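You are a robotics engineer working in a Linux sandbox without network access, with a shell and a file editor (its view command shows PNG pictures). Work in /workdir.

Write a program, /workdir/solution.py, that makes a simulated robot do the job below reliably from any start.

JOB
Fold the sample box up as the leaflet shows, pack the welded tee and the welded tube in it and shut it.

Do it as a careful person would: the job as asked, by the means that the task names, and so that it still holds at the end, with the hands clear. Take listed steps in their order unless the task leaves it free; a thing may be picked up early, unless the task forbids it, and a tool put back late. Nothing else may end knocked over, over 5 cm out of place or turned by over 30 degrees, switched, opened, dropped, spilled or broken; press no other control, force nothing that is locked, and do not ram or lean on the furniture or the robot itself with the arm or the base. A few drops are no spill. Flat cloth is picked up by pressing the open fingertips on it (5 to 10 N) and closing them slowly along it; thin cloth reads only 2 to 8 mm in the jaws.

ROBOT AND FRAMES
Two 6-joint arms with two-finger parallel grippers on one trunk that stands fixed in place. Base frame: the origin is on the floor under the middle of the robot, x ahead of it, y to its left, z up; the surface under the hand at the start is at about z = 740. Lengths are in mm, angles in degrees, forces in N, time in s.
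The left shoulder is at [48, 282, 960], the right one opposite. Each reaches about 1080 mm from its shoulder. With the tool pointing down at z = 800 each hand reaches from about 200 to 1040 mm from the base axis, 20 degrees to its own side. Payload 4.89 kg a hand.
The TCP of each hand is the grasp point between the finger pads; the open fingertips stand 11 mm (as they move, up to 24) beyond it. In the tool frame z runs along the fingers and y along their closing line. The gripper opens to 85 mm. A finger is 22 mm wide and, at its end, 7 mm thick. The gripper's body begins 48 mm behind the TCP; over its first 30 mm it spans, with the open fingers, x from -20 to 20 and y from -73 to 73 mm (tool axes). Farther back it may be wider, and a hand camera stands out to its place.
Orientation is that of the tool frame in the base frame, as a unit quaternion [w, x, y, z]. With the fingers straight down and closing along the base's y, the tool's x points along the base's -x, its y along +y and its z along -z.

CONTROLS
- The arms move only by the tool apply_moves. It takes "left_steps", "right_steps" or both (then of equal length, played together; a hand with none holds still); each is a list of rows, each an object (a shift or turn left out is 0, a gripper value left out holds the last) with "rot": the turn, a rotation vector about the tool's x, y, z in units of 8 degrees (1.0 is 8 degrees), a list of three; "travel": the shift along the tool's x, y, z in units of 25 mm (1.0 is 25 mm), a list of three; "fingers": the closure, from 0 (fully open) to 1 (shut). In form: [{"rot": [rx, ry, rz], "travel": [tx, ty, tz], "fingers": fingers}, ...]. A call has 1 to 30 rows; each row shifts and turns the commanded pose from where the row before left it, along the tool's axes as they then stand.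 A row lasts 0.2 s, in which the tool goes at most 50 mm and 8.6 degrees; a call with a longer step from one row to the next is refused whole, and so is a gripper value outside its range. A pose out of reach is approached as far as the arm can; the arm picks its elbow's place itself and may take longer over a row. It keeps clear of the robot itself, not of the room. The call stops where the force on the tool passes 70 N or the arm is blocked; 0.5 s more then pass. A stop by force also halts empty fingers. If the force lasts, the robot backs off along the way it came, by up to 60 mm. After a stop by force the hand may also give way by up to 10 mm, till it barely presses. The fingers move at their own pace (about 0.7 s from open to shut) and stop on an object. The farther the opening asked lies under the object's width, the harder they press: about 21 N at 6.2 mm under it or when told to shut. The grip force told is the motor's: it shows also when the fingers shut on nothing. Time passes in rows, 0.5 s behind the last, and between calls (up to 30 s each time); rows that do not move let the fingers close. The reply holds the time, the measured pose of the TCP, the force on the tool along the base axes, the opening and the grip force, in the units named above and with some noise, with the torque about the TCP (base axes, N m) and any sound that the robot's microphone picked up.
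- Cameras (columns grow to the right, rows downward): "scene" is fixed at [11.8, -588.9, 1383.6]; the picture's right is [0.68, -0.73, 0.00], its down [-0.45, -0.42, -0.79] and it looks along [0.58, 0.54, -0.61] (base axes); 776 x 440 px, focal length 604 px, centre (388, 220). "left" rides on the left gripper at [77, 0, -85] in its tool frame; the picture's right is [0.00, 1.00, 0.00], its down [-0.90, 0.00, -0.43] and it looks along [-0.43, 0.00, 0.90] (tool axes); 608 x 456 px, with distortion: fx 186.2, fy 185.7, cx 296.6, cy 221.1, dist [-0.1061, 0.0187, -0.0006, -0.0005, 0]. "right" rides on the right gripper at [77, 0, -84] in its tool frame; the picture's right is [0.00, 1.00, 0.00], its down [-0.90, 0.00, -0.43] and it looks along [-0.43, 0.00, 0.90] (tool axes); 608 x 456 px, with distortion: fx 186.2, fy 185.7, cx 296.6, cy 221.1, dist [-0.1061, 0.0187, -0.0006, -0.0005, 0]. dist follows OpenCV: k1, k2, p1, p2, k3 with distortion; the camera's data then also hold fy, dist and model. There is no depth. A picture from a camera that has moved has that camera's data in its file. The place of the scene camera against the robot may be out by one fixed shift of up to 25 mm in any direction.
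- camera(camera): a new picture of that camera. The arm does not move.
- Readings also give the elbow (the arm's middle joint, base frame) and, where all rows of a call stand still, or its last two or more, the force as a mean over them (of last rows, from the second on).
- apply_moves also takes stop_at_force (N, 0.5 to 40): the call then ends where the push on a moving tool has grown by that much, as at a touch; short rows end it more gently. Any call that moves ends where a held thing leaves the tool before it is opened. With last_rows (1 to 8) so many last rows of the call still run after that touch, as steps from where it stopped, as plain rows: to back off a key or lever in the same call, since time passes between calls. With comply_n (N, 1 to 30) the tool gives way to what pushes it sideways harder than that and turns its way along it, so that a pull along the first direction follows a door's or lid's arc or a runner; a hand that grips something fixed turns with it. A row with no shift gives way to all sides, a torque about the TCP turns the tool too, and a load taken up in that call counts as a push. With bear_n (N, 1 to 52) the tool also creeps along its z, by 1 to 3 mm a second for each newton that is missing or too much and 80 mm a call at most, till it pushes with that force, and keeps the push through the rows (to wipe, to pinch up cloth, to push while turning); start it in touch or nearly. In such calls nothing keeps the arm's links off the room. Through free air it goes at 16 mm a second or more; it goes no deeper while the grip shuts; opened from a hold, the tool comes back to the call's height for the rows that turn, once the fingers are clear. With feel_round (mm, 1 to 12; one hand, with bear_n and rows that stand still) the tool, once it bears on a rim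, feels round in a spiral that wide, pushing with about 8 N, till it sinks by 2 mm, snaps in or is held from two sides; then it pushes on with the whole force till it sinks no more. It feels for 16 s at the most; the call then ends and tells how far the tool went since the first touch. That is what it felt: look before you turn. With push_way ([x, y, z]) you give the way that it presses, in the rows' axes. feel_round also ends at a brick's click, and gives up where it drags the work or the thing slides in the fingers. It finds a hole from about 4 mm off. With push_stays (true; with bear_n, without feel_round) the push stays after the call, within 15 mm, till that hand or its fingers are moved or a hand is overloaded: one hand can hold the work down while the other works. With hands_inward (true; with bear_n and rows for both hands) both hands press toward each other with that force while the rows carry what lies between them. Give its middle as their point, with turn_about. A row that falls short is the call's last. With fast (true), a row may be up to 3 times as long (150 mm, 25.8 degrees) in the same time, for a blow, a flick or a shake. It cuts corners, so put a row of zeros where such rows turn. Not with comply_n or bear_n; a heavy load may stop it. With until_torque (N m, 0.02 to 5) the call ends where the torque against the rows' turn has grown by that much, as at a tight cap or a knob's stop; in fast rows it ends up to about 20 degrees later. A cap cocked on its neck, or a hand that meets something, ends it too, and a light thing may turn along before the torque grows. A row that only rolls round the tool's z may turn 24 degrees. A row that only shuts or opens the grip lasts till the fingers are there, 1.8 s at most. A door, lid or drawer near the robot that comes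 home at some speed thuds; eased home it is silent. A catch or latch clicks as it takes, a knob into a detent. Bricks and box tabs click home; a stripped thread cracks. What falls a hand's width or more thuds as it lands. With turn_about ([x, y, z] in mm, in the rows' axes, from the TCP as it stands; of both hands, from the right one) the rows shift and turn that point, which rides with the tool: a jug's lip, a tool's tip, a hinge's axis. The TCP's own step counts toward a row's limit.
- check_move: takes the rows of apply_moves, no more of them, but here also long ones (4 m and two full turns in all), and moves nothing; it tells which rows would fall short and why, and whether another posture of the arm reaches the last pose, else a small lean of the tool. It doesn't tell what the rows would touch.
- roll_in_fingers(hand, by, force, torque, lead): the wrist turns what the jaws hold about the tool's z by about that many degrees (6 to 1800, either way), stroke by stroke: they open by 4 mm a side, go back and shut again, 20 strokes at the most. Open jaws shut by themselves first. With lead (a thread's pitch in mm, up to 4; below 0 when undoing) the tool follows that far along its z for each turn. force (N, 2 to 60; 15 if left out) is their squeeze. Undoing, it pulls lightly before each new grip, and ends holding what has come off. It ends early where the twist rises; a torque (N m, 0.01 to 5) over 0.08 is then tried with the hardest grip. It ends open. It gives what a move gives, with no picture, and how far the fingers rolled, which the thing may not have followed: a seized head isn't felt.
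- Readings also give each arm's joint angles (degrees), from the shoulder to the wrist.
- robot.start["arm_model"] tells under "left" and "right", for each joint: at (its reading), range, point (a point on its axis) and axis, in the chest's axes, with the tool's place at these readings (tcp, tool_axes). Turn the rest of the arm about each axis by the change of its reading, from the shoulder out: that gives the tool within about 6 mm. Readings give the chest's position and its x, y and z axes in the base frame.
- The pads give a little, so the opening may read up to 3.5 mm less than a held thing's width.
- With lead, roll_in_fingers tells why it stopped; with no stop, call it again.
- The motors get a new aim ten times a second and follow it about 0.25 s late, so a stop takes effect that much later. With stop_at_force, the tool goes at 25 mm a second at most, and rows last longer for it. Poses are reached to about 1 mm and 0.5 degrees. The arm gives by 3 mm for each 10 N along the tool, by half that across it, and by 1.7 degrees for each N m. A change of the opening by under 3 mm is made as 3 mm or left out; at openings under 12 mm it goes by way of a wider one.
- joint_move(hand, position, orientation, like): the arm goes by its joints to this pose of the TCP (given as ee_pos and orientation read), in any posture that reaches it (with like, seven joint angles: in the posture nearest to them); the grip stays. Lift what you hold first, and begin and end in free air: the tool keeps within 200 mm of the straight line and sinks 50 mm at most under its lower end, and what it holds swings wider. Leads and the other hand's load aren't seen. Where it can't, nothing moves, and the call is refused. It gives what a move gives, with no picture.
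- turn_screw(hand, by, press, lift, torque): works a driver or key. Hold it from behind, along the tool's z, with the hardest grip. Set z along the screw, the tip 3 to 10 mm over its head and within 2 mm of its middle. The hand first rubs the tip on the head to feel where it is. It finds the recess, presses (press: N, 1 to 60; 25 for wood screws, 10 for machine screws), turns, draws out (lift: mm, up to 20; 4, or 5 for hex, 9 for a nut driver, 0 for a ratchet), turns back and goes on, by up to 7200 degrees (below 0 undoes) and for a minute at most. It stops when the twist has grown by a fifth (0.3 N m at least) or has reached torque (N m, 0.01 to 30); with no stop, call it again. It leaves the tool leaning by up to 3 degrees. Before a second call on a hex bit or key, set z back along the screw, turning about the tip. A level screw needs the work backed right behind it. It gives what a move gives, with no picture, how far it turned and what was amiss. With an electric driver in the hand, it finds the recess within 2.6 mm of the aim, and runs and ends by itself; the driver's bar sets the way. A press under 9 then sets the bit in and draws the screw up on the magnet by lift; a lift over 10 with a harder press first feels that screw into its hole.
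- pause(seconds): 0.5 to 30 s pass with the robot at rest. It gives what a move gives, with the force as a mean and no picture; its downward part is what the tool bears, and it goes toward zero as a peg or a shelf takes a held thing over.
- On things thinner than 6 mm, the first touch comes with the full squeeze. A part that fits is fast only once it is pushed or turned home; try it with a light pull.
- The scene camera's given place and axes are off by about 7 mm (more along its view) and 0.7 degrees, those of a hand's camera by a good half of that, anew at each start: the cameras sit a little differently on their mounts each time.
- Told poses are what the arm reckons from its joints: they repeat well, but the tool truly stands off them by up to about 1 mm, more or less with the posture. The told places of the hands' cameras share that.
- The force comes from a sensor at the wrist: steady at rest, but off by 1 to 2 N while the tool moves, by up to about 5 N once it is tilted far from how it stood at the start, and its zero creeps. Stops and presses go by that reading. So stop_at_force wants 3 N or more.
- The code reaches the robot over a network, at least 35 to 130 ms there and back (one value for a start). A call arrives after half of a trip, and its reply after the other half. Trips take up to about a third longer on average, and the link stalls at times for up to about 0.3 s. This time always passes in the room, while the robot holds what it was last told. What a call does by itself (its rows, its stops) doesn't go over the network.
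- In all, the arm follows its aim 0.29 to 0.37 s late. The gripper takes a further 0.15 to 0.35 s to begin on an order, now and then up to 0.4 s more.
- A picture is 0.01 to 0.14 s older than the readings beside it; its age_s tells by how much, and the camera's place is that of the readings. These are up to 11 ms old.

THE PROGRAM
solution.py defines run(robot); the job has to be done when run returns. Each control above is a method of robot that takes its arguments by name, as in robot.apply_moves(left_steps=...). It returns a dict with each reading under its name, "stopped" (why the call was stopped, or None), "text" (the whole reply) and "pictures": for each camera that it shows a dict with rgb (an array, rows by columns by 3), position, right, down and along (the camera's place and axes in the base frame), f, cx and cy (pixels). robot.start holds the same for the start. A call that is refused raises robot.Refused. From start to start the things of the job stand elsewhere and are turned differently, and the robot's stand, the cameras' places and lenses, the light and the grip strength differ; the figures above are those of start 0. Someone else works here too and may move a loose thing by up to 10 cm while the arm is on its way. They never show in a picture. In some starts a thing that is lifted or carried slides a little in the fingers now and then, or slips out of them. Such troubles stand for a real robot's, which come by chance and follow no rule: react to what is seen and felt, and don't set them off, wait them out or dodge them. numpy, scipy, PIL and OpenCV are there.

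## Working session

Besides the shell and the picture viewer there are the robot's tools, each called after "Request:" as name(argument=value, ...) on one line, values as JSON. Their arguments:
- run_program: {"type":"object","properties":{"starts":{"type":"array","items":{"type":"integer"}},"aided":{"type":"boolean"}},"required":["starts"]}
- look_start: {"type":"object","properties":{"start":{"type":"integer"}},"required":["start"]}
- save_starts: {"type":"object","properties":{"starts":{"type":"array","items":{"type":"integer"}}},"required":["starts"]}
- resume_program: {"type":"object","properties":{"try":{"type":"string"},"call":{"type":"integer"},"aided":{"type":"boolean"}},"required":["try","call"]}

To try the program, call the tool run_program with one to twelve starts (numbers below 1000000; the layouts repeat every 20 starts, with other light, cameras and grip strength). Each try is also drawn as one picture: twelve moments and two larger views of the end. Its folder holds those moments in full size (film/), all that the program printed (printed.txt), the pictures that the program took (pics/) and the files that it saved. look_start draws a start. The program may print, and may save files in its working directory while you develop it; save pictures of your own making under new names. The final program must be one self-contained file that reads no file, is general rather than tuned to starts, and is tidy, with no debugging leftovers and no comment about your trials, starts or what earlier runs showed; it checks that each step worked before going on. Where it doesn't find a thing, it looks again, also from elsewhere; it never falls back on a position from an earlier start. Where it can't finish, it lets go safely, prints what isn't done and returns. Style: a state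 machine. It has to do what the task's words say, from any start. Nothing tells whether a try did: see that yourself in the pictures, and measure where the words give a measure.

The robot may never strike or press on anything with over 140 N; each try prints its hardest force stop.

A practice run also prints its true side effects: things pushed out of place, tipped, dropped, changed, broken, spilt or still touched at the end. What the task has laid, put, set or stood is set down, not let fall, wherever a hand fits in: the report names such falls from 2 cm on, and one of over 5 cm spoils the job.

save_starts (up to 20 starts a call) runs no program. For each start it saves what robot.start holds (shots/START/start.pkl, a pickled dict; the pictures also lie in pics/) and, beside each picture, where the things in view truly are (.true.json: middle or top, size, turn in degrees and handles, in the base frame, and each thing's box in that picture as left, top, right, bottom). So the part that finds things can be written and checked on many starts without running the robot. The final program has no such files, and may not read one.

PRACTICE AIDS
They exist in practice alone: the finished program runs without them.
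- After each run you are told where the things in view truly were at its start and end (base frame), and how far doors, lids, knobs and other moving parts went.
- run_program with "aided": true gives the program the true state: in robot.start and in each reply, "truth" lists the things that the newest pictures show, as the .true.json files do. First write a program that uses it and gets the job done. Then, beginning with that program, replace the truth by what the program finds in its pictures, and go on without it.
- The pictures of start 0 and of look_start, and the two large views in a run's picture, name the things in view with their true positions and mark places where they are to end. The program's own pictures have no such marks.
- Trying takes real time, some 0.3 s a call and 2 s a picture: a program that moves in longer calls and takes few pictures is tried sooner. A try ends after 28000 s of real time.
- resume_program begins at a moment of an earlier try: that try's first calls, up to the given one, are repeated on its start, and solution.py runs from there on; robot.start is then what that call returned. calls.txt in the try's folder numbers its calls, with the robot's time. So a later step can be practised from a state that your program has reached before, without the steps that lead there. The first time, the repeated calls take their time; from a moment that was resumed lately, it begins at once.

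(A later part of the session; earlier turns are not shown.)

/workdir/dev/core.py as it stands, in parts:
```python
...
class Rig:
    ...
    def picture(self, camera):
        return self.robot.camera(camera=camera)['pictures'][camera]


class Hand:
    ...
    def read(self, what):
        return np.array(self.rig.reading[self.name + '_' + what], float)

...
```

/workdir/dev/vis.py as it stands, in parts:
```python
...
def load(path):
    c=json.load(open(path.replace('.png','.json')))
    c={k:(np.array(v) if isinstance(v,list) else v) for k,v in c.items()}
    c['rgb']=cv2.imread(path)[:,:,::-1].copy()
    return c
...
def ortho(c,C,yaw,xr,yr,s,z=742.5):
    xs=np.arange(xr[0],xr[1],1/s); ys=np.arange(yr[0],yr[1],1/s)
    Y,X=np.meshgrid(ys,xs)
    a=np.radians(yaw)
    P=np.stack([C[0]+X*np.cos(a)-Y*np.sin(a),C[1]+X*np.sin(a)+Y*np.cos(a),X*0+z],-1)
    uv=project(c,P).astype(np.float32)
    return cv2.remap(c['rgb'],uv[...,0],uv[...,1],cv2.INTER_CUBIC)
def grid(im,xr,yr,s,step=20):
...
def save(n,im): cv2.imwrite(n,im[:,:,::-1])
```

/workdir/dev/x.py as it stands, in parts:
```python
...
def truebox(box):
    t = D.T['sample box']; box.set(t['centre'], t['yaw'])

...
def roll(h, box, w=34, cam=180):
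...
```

View /workdir/tmp/m.png

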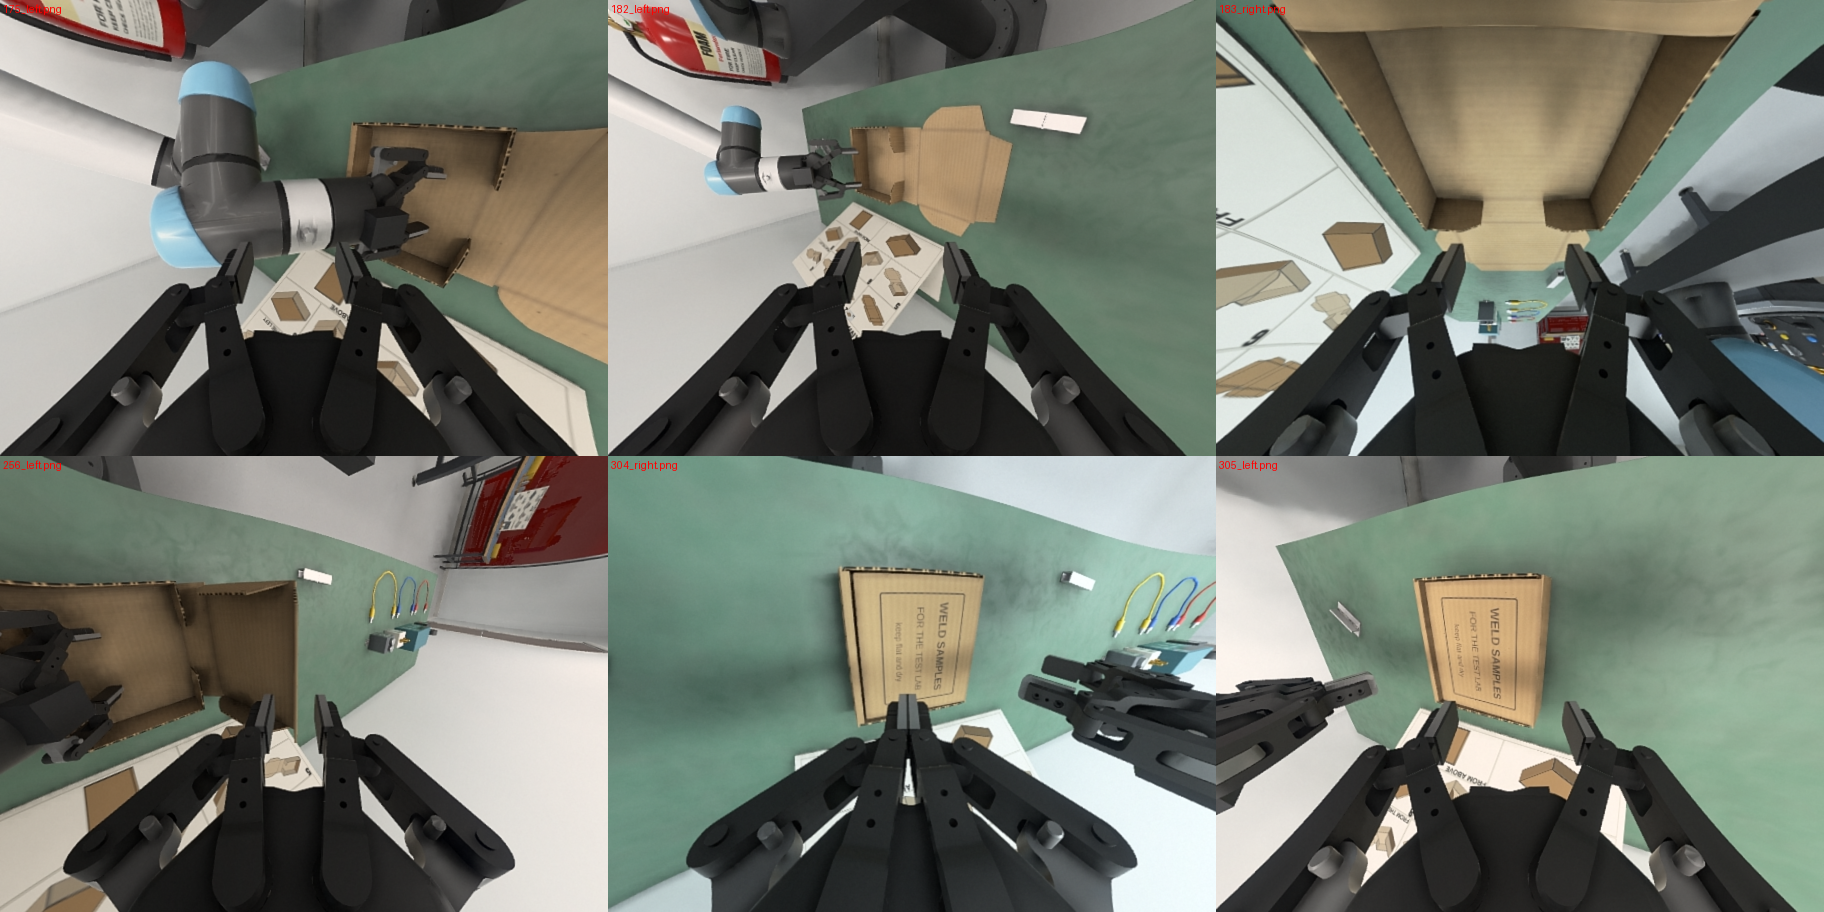

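```bash
cd /workdir && cat > tmp/t.py <<'E'
import sys; sys.path.insert(0,'dev')
from vis import *
c=load('runs/038_start2/pics/009_left.png'); c2=load('runs/038_start2/pics/004_left.png')
xr=(-160,160); yr=(-210,345)
a=ortho(c2,(408,65),5,xr,yr,3)
save('tmp/m.png',grid(a,xr,yr,3))
import glob
for f in sorted(glob.glob('shots/*/pics/000_right.png')):
    im=cv2.imread(f)[:250,:,::-1].reshape(-1,3).astype(float)
    s=im.sum(1)+1
    rg=(im[:,0]-im[:,1])/s; gb=(im[:,1]-im[:,2])/s
    card=(rg>0.03)&(gb>0.04); tab=rg<-0.04
    print(f.split('/')[1],'card',np.percentile(rg[card],[5,50,95]).round(3),np.percentile(gb[card],[5,50,95]).round(3),'tab',np.percentile(rg[tab],[5,50,95]).round(3),np.percentile(gb[tab],[5,50,95]).round(3), np.median(s[card]),np.median(s[tab]))
E
python3 tmp/t.py
```

```text
0 card [0.043 0.055 0.068] [0.064 0.075 0.084] tab [-0.073 -0.059 -0.044] [0.033 0.043 0.053] 530.0 368.0
1 card [0.03  0.031 0.056] [0.071 0.076 0.085] tab [-0.098 -0.085 -0.067] [0.027 0.04  0.047] 532.0 400.0
10 card [0.045 0.051 0.059] [0.058 0.066 0.073] tab [-0.09  -0.075 -0.054] [0.017 0.029 0.039] 400.0 267.0
11 card [0.038 0.045 0.051] [0.061 0.069 0.076] tab [-0.095 -0.078 -0.058] [0.019 0.033 0.045] 493.0 346.0
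12 card [0.067 0.075 0.081] [0.08  0.087 0.092] tab [-0.06  -0.05  -0.041] [0.053 0.06  0.067] 555.0 335.0
13 card [0.034 0.039 0.048] [0.068 0.074 0.079] tab [-0.09  -0.077 -0.059] [0.026 0.037 0.045] 503.0 358.0
14 card [0.054 0.06  0.065] [0.077 0.084 0.089] tab [-0.082 -0.068 -0.047] [0.035 0.05  0.059] 450.0 309.0
15 card [0.052 0.062 0.069] [0.074 0.083 0.089] tab [-0.082 -0.068 -0.045] [0.038 0.051 0.06 ] 464.0 299.0
16 card [0.056 0.079 0.112] [0.059 0.087 0.104] tab [-0.06  -0.049 -0.041] [0.055 0.063 0.072] 527.0 339.0
17 card [0.047 0.055 0.064] [0.066 0.073 0.079] tab [-0.081 -0.067 -0.045] [0.025 0.038 0.048] 530.0 365.0
18 card [0.036 0.053 0.078] [0.065 0.09  0.098] tab [-0.078 -0.066 -0.044] [0.047 0.058 0.065] 549.0 342.0
19 card [0.049 0.077 0.086] [0.053 0.08  0.088] tab [-0.071 -0.059 -0.043] [0.04  0.051 0.06 ] 452.0 276.0
2 card [0.052 0.057 0.065] [0.081 0.088 0.092] tab [-0.077 -0.065 -0.05 ] [0.046 0.056 0.063] 482.0 321.0
3 card [0.07  0.078 0.083] [0.084 0.091 0.096] tab [-0.068 -0.058 -0.043] [0.055 0.064 0.071] 411.0 260.0
4 card [0.044 0.051 0.057] [0.073 0.079 0.084] tab [-0.086 -0.072 -0.054] [0.034 0.044 0.053] 473.0 357.0
5 card [0.031 0.036 0.045] [0.063 0.071 0.079] tab [-0.097 -0.081 -0.058] [0.02  0.032 0.043] 529.0 377.0
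6 card [0.046 0.051 0.058] [0.073 0.08  0.084] tab [-0.082 -0.069 -0.05 ] [0.034 0.045 0.054] 521.0 336.0
7 card [0.064 0.073 0.08 ] [0.073 0.081 0.085] tab [-0.065 -0.054 -0.042] [0.041 0.049 0.056] 519.0 348.0
8 card [0.041 0.048 0.055] [0.065 0.071 0.076] tab [-0.086 -0.074 -0.058] [0.027 0.036 0.043] 514.0 359.0
9 card [0.031 0.036 0.045] [0.062 0.069 0.075] tab [-0.095 -0.081 -0.063] [0.022 0.033 0.043] 563.0 391.0
```

View /workdir/tmp/m.png

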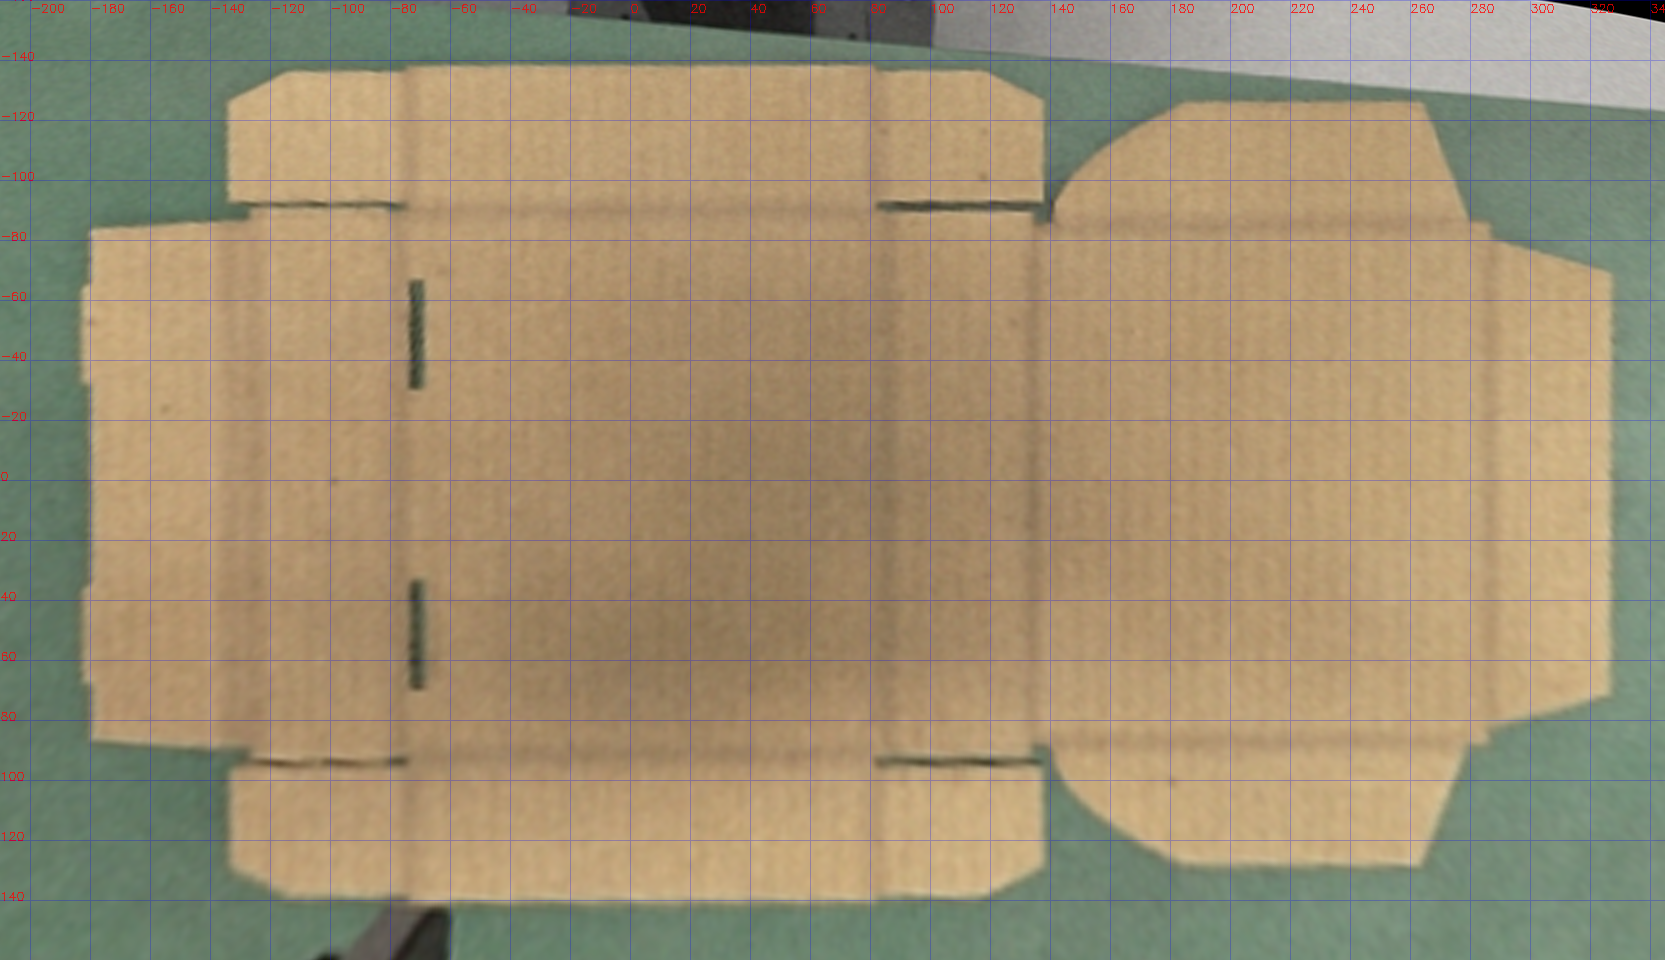

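```bash
mkdir -p /workdir/src && cd /workdir && cat > src/a_base.py <<'E'
import cv2
import numpy as np
from scipy.spatial.transform import Rotation

TABLE = 740.0
CARD = 3.0
X, Y, UP = np.eye(3)


class Trouble(Exception):
    """A step did not work."""


def sind(a):
    return np.sin(np.radians(a))


def cosd(a):
    return np.cos(np.radians(a))


def unit(v):
    return np.asarray(v, float) / np.linalg.norm(v)


def wrap(a, period=360):
    return (a + period / 2) % period - period / 2


def rotation(vector):
    """The matrix of a rotation vector in degrees."""
    return cv2.Rodrigues(np.radians(np.array(vector, float)))[0]


def rotvec(R):
    return np.degrees(Rotation.from_matrix(R).as_rotvec())
E
cat > src/b_view.py <<'E'


# ---------------------------------------------------------------------------------------------- pictures

class View:
    """A picture, sorted by colour, and the camera that took it."""

    TABLE_SHARES = np.array([0.305, 0.370, 0.325])

    def __init__(self, picture, mount):
        self.picture, self.mount = picture, mount
        self.axes = np.column_stack([picture[k] for k in ('right', 'down', 'along')])
        self.focal = np.array([picture['f'], picture.get('fy', picture['f'])])
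        self.centre = np.array([picture['cx'], picture['cy']])
        self.dist = np.array(picture.get('dist', [0] * 5), float)
        rgb = picture['rgb'].astype(np.float32) + 1
        shares = rgb / rgb.sum(2, keepdims=True)
        green = (shares[..., 1] - shares[..., 0] > 0.035) & (shares[..., 1] > shares[..., 2]) & (rgb.sum(2) > 120)
        if green.sum() > 500:
            rgb *= (self.TABLE_SHARES / np.median(shares[green], axis=0)).astype(np.float32)
        self.rgb = rgb
        soft = cv2.GaussianBlur(rgb, (0, 0), 0.8)
        total = soft.sum(2)
        red, yellow = (soft[..., 0] - soft[..., 1]) / total, (soft[..., 1] - soft[..., 2]) / total
        self.table = (red < -0.035) & (yellow > 0.01) & (total > 90)
        self.card = (red > 0.025) & (red < 0.14) & (yellow > 0.04) & (yellow < 0.16) & (total > 70)
        self.bare = (abs(red) < 0.03) & (abs(yellow) < 0.035) & (total > 150)

    def frame(self):
        """The camera's place and axes, corrected by what is known of its mount."""
        return self.picture['position'] + self.axes @ self.mount[:3], self.axes @ rotation(self.mount[3:])

    def project(self, points):
        place, axes = self.frame()
        p = (points - place) @ axes
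        x, y = np.moveaxis(p[..., :2] / np.maximum(p[..., 2:], 1.0), -1, 0)
        shrink = np.minimum(1, 3 / np.maximum(np.hypot(x, y), 1e-9))
        x, y = x * shrink, y * shrink
        k1, k2, p1, p2, k3 = self.dist
        r = x * x + y * y
        g = 1 + r * (k1 + r * (k2 + r * k3))
        bent = np.stack([x * g + 2 * p1 * x * y + p2 * (r + 2 * x * x), y * g + p1 * (r + 2 * y * y) + 2 * p2 * x * y], -1)
        return bent * self.focal + self.centre

    @staticmethod
    def sample(image, pixels, outside=0):
        pixels = pixels.astype(np.float32)
        return cv2.remap(np.asarray(image, np.float32), pixels[..., 0], pixels[..., 1], cv2.INTER_LINEAR,
                         borderMode=cv2.BORDER_CONSTANT, borderValue=outside)

    def cover(self, outlines):
        """The pixels that these flat outlines in space cover."""
        mask = np.zeros(self.card.shape, np.uint8)
        for outline in outlines:
            cv2.fillPoly(mask, [np.round(self.project(outline) * 16).astype(np.int32)], 1, shift=4)
        return mask

    def rim(self, pixels, normals, reach):
        """Along each normal, where card gives way to table (in pixels from the point), or nan."""
        steps = np.arange(-reach - 3, reach + 3.1, 0.5)
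        line = pixels[:, None] + steps[:, None] * normals[:, None]
        aside = normals[:, None, ::-1] * [1, -1]
        colour = sum(self.sample(self.rgb, line + k * aside) for k in (-1, 0, 1))
        redness = colour[..., 0] - 0.8 * colour[..., 1]
        fall = (redness[:, :-4] - redness[:, 4:])[:, 4:-4]
        fits = (self.sample(self.card, line)[:, :-12] > 0.5) & (self.sample(self.table, line)[:, 12:] > 0.5)
        steps = steps[6:-6]
        best = np.argmax(fall * fits * (1 - 0.3 * abs(steps) / reach), axis=1).clip(1, len(steps) - 2)
        rows = np.arange(len(best))
        before, peak, after = (fall[rows, best + k] for k in (-1, 0, 1))
        found = fits[rows, best] & (peak >= before) & (peak >= after) & (peak > 15)
        return np.where(found, steps[best] + 0.25 * (after - before) / (2 * peak - before - after + 1e-6), np.nan)
E
cat > src/c_blank.py <<'E'


# ---------------------------------------------------------------------------------------------- the box

class Panel:
    """One flat piece of the blank, in the flat blank's frame: x across, y toward the lid, 0 amid the floor."""

    def __init__(self, parent, hinge, outward, corners):
        self.parent = parent
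        self.hinge = np.array([*hinge, CARD / 2])
        self.axis = np.cross([*outward, 0], UP)
        corners = np.array(corners, float)
        ends = np.roll(corners, -1, axis=0)
        sense = np.sign(np.sum(corners[:, 0] * ends[:, 1] - corners[:, 1] * ends[:, 0]))
        outline, points, normals = [], [], []
        for a, b in zip(corners, ends):
            length = np.linalg.norm(b - a)
            outline += list(np.linspace(a, b, int(length / 25) + 1, endpoint=False))
            along = np.linspace(a, b, 2 * int(length / 6) + 1)[1::2]
            points += list(along)
            normals += [sense * np.array([b[1] - a[1], a[0] - b[0], 0]) / length] * len(along)
        self.outline, self.points = (np.column_stack([p, np.full(len(p), CARD / 2)]) for p in (outline, points))
        self.normals = np.array(normals)


def lay_out_blank():
    def both(half):
        return half + [(-x, y) for x, y in reversed(half)]

    panels = {
        'floor': Panel(None, (0, 0), (0, 0), both([(91.5, -81.5), (91.5, 81.5)])),
        'front': Panel('floor', (0, -81.5), (0, -1), both([(92.5, -81.5), (92.5, -130.6)])),
        'top': Panel('front', (0, -130.6), (0, -1), both([(88.5, -130.6), (88.3, -137.3)])),
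        'inner': Panel('top', (0, -137.3), (0, -1), both([(88.3, -137.3), (85.2, -183.8), (67, -183.8), (66, -186.7),
                                                          (34, -186.7), (33, -183.8)])),
        'back': Panel('floor', (0, 81.5), (0, 1), both([(91.5, 81.5), (91.5, 130.7)])),
        'lid': Panel('back', (0, 130.7), (0, 1), both([(87, 130.7), (87, 283.8)])),
        'flap': Panel('lid', (0, 283.8), (0, 1), both([(81.5, 283.8), (70.5, 323.6)])),
    }
    for s, mark in ((1, '+'), (-1, '-')):
        def mirrored(corners):
            return [(s * x, y) for x, y in corners]

        side = 'side' + mark
        panels[side] = Panel('floor', (s * 91.5, 0), (s, 0), mirrored([(91.5, -78.3), (140, -78.3), (140, 78.3), (91.5, 78.3)]))
        panels['front ear' + mark] = Panel(side, (0, -78.3), (0, -1), mirrored(
            [(94.5, -78.3), (138, -78.3), (138, -117.5), (127.5, -137.3), (94.5, -137.3)]))
        panels['back ear' + mark] = Panel(side, (0, 78.3), (0, 1), mirrored(
            [(94.5, 78.3), (138, 78.3), (138, 115), (127.5, 134.3), (94.5, 134.3)]))
        panels['wing' + mark] = Panel('lid', (s * 87, 0), (s, 0), mirrored(
            [(87, 137), (95, 138.7), (102, 143.7), (109, 151.7), (114, 158.7), (127, 180.7), (127, 260.5), (87, 276.5)]))
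    return panels


PANELS = lay_out_blank()


class Box:
    """Where the box is and how far each crease is folded, in degrees from flat."""

    def __init__(self, x, y, yaw):
        self.state = dict.fromkeys(PANELS, 0.0) | {'x': x, 'y': y, 'yaw': yaw}

    def frames(self):
        """Each panel's rotation and shift, from the flat blank's frame to the base frame."""
        state = self.state
        frames = {'floor': (rotation(UP * state['yaw']), np.array([state['x'], state['y'], TABLE]))}
        for name, panel in PANELS.items():
            if panel.parent:
                R, t = frames[panel.parent]
                turned = R @ rotation(panel.axis * state[name])
                frames[name] = turned, t + (R - turned) @ panel.hinge
        return frames

    def outlines(self):
        return [PANELS[name].outline @ R.T + t for name, (R, t) in self.frames().items()]

    def edges(self):
        """Points along all panels' edges, their outward normals and their panels' normals."""
        rows = [(PANELS[name].points @ R.T + t, PANELS[name].normals @ R.T, np.tile(R[:, 2], (len(PANELS[name].points), 1)))
                for name, (R, t) in self.frames().items()]
        return [np.vstack(column) for column in zip(*rows)]

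    def silhouette(self, view):
        """The edge points on the box's outline in a view: their numbers, faces, pixels and outward normals."""
        points, normals, faces = self.edges()
        middle = view.project(points)
        along = view.project(points + np.cross(normals, faces)) - middle
        out = along[:, ::-1] * [1, -1] / (np.linalg.norm(along, axis=1, keepdims=True) + 1e-9)
        cover = view.cover(self.outlines())
        covered = view.sample(cover, middle[:, None] + np.array([-3, 3, -5, 5])[:, None] * out[:, None], 1)
        lead = covered[:, ::2].sum(1) - covered[:, 1::2].sum(1)
        lead = np.where(lead == 0, np.sum((view.project(points + normals) - middle) * out, 1), lead)
        out *= np.sign(lead)[:, None]
        free = np.where(lead > 0, covered[:, 1::2].sum(1), covered[:, ::2].sum(1)) < 0.2
        face = np.sign(np.sum((view.project(points + faces) - middle) * out, 1)) * CARD / 2
        kept = np.flatnonzero(free & (np.linalg.norm(along, axis=1) > 0.15))
        return kept, face[kept, None], view.project((points + faces * face[:, None])[kept]), out[kept]

    def refine(self, views, creases=(), mount=None, reaches=(8, 5, 3, 2, 2)):
        """Fits pose, creases and camera mount to the card's outline; returns the share of it that matches."""
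        names = ['x', 'y', 'yaw', *creases]
        values = np.array([self.state[name] for name in names] + ([] if mount is None else list(mount)), float)
        spread = np.array([50, 50, 20] + [15] * len(creases) + ([] if mount is None else [5] * 3 + [0.6] * 3))
        expected = values.copy()
        expected[len(names):] = 0

        def offsets(values, matches):
            self.state.update(zip(names, values))
            if mount is not None:
                mount[:] = values[len(names):]
            points, _, faces = self.edges()
            return np.concatenate([np.sum((view.project(points[kept] + faces[kept] * face) - seen) * out, 1)
                                   for view, kept, face, seen, out in matches])

        for reach in reaches:
            matches, judged = [], 0
            for view in views:
                kept, face, pixels, out = self.silhouette(view)
                if len(kept):
                    shift = view.rim(pixels, out, reach)
                    hit = np.isfinite(shift)
                    matches.append((view, kept[hit], face[hit], (pixels + shift[:, None] * out)[hit], out[hit]))
                    near = view.sample(view.card | view.table, pixels[:, None] + np.array([[-3], [3]]) * out[:, None])
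                    judged += np.sum(hit | (near.min(1) > 0.5))
            if sum(len(match[1]) for match in matches) < 20:
                return 0.0
            errors = offsets(values, matches)
            slopes = np.column_stack([(offsets(values + step, matches) - errors) / 0.01 for step in 0.01 * np.eye(len(values))])
            change = np.zeros(len(values))
            for _ in range(4):
                weights = 1 / (1 + ((errors + slopes @ change) / (reach / 4)) ** 2)
                change = np.linalg.solve((slopes.T * weights) @ slopes + np.diag(1 / spread ** 2),
                                         (expected - values) / spread ** 2 - (slopes.T * weights) @ errors)
            values = values + change
            errors = offsets(values, matches)
        self.matches, self.errors = matches, errors
        return np.sum(abs(errors) < 1.2) / judged
E
cat > dev/off.py <<'E'
"""Offline access to the source parts."""
import sys, json, glob, pickle, time
G = {}
for f in sorted(glob.glob('/workdir/src/*.py')):
    exec(compile(open(f).read(), f, 'exec'), globals())
def pic(path):
    c = json.load(open(path.replace('.png', '.json')))
    c['rgb'] = cv2.imread(path)[:, :, ::-1].copy()
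    return c
def overlay(view, box, s=2):
    im = cv2.resize(view.picture['rgb'][:, :, ::-1], None, fx=s, fy=s, interpolation=cv2.INTER_CUBIC)
    pt = lambda p: tuple(np.round(((p + 0.5) * s - 0.5) * 16).astype(int))
    for o in box.outlines():
        cv2.polylines(im, [np.round(((view.project(o) + 0.5) * s - 0.5) * 16).astype(np.int32)], True, (255, 0, 0), 1, cv2.LINE_AA, 4)
    kept, face, px, out = box.silhouette(view)
    if len(kept):
        sh = view.rim(px, out, 2)
        for p, o, d in zip(px, out, sh):
            cv2.circle(im, pt(p + (0 if np.isnan(d) else d) * o), 24, (0, 0, 255) if np.isnan(d) else (0, 255, 255), -1, cv2.LINE_AA, 4)
    return im
def tile(ims, cols, out='/workdir/tmp/m.png'):
    h = max(i.shape[0] for i in ims); w = max(i.shape[1] for i in ims)
    W = np.zeros((h * -(-len(ims) // cols), w * min(cols, len(ims)), 3), np.uint8)
    for k, i in enumerate(ims): W[k // cols * h:k // cols * h + i.shape[0], k % cols * w:k % cols * w + i.shape[1]] = i
    cv2.imwrite(out, W)
E
cat > tmp/t.py <<'E'
import sys; sys.path.insert(0,'dev')
from off import *
np.set_printoptions(precision=2,suppress=True,linewidth=200)
res={}
names=[n for n in PANELS for _ in PANELS[n].points]
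P=np.vstack([p.points for p in PANELS.values()]); N=np.vstack([p.normals for p in PANELS.values()])
for s in (2,10,14,18):
    t=json.load(open(f'runs/038_start{s}/truth.json'))['sample box']
    for h in ('left','right'):
        mount=np.zeros(6)
        views=[View(pic(f),mount) for f in sorted(glob.glob(f'runs/038_start{s}/pics/*_{h}.png'))]
        b=Box(*t['centre'][:2],t['yaw']); t0=time.time()
        q=b.refine(views,(),mount)
        print(s,h,'q %.2f'%q,np.array([b.state['x']-t['centre'][0],b.state['y']-t['centre'][1],b.state['yaw']-t['yaw']]),mount,'rms %.2f'%np.sqrt(np.mean(b.errors**2)),len(b.errors),'%.2fs'%(time.time()-t0))
        i=0; pts,nor,fa=b.edges()
        for v,kept,face,seen,out in b.matches:
            e=b.errors[i:i+len(kept)]; i+=len(kept)
            sc=np.sum((v.project(pts[kept]+nor[kept])-v.project(pts[kept]))*out,1)
            for k,ee,c in zip(kept,e,sc):
                if c>0.4: res.setdefault((names[k].rstrip('+-'),round(abs(N[k,0]),2),round(N[k,1],2),round(abs(P[k,0])) if abs(N[k,0])>.99 else round(P[k,1]) if abs(N[k,1])>.99 else 0),[]).append(-ee/c)
        if s==2 and h=='left': tile([overlay(v,b,1.5) for v in views[1:5]],2)
for k,v in res.items(): print(k,len(v),'%.2f +- %.2f'%(np.median(v),np.std(v)))
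E
rm tmp/m.png; python3 tmp/t.py
```

```text
2 left q 0.66 [-0.16  1.03  0.03] [-2.13 -2.16 -1.77 -0.28 -0.14 -0.02] rms 0.31 685 0.13s
2 right q 0.74 [ 0.26  0.33 -0.05] [ 0.94 -0.04 -5.15 -0.29 -0.14 -0.28] rms 0.23 857 0.13s
10 left q 0.70 [ 0.74 -0.64  0.22] [ 3.46  3.04 -2.19  0.    0.21  0.25] rms 0.26 554 0.12s
10 right q 0.72 [ 0.57 -1.99  0.09] [-2.56  0.22  3.44  0.39  0.53  0.65] rms 0.31 580 0.12s
14 left q 0.74 [-0.06 -0.67  0.47] [ 1.51 -0.39 -7.19 -0.6  -0.1   0.05] rms 0.24 827 0.13s
14 right q 0.78 [-0.59 -0.82  0.51] [ 2.8   1.   -3.56 -0.28  0.5  -0.01] rms 0.24 883 0.13s
18 left q 0.70 [ 0.6  -0.38 -0.67] [-2.96 -4.02  2.42  0.27  0.21 -0.12] rms 0.19 597 0.13s
18 right q 0.79 [ 0.37 -0.7  -0.53] [5.1  0.41 4.83 0.2  0.27 0.  ] rms 0.18 608 0.13s
('inner', np.float64(1.0), np.float64(-0.07), 88) 114 0.09 +- 0.21
('inner', np.float64(1.0), np.float64(-0.07), 87) 114 0.17 +- 0.25
('inner', np.float64(1.0), np.float64(-0.07), 86) 88 0.16 +- 0.28
('lid', np.float64(1.0), np.float64(0.0), 87) 43 0.14 +- 0.71
('flap', np.float64(0.96), np.float64(0.27), 0) 179 -0.06 +- 0.31
('flap', np.float64(0.0), np.float64(1.0), 324) 337 0.11 +- 0.55
('side', np.float64(1.0), np.float64(0.0), 140) 1445 -0.02 +- 0.19
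('front ear', np.float64(1.0), np.float64(-0.0), 138) 323 0.05 +- 0.19
('front ear', np.float64(0.0), np.float64(-1.0), -137) 192 0.16 +- 0.47
('back ear', np.float64(1.0), np.float64(0.0), 138) 324 -0.01 +- 0.19
('back ear', np.float64(0.88), np.float64(0.48), 0) 128 0.06 +- 0.29
('wing', np.float64(0.75), np.float64(-0.66), 0) 39 0.18 +- 0.46
('wing', np.float64(0.81), np.float64(-0.58), 0) 42 0.74 +- 0.47
('wing', np.float64(0.86), np.float64(-0.51), 0) 163 0.35 +- 0.48
('wing', np.float64(1.0), np.float64(0.0), 127) 487 0.22 +- 0.32
('wing', np.float64(0.37), np.float64(0.93), 0) 175 0.05 +- 0.47
('inner', np.float64(1.0), np.float64(-0.07), 85) 46 0.12 +- 0.28
('inner', np.float64(0.0), np.float64(-1.0), -184) 311 -0.04 +- 0.45
('inner', np.float64(0.0), np.float64(-1.0), -187) 188 -0.06 +- 0.46
('lid', np.float64(0.0), np.float64(1.0), 284) 24 -0.10 +- 0.93
('front ear', np.float64(0.88), np.float64(-0.47), 0) 93 0.24 +- 0.35
('back ear', np.float64(0.0), np.float64(1.0), 134) 173 0.07 +- 0.62
('wing', np.float64(0.58), np.float64(-0.81), 0) 22 0.01 +- 0.34
('wing', np.float64(0.21), np.float64(-0.98), 0) 7 -0.52 +- 0.26
('top', np.float64(1.0), np.float64(-0.03), 88) 7 0.01 +- 0.18
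('front ear', np.float64(1.0), np.float64(0.0), 94) 4 -0.18 +- 0.19
('front', np.float64(0.0), np.float64(-1.0), -131) 4 -0.10 +- 0.18
('back ear', np.float64(1.0), np.float64(0.0), 94) 1 0.13 +- 0.00
('side', np.float64(0.0), np.float64(-1.0), -78) 1 0.97 +- 0.00
('side', np.float64(0.0), np.float64(1.0), 78) 1 0.20 +- 0.00
```

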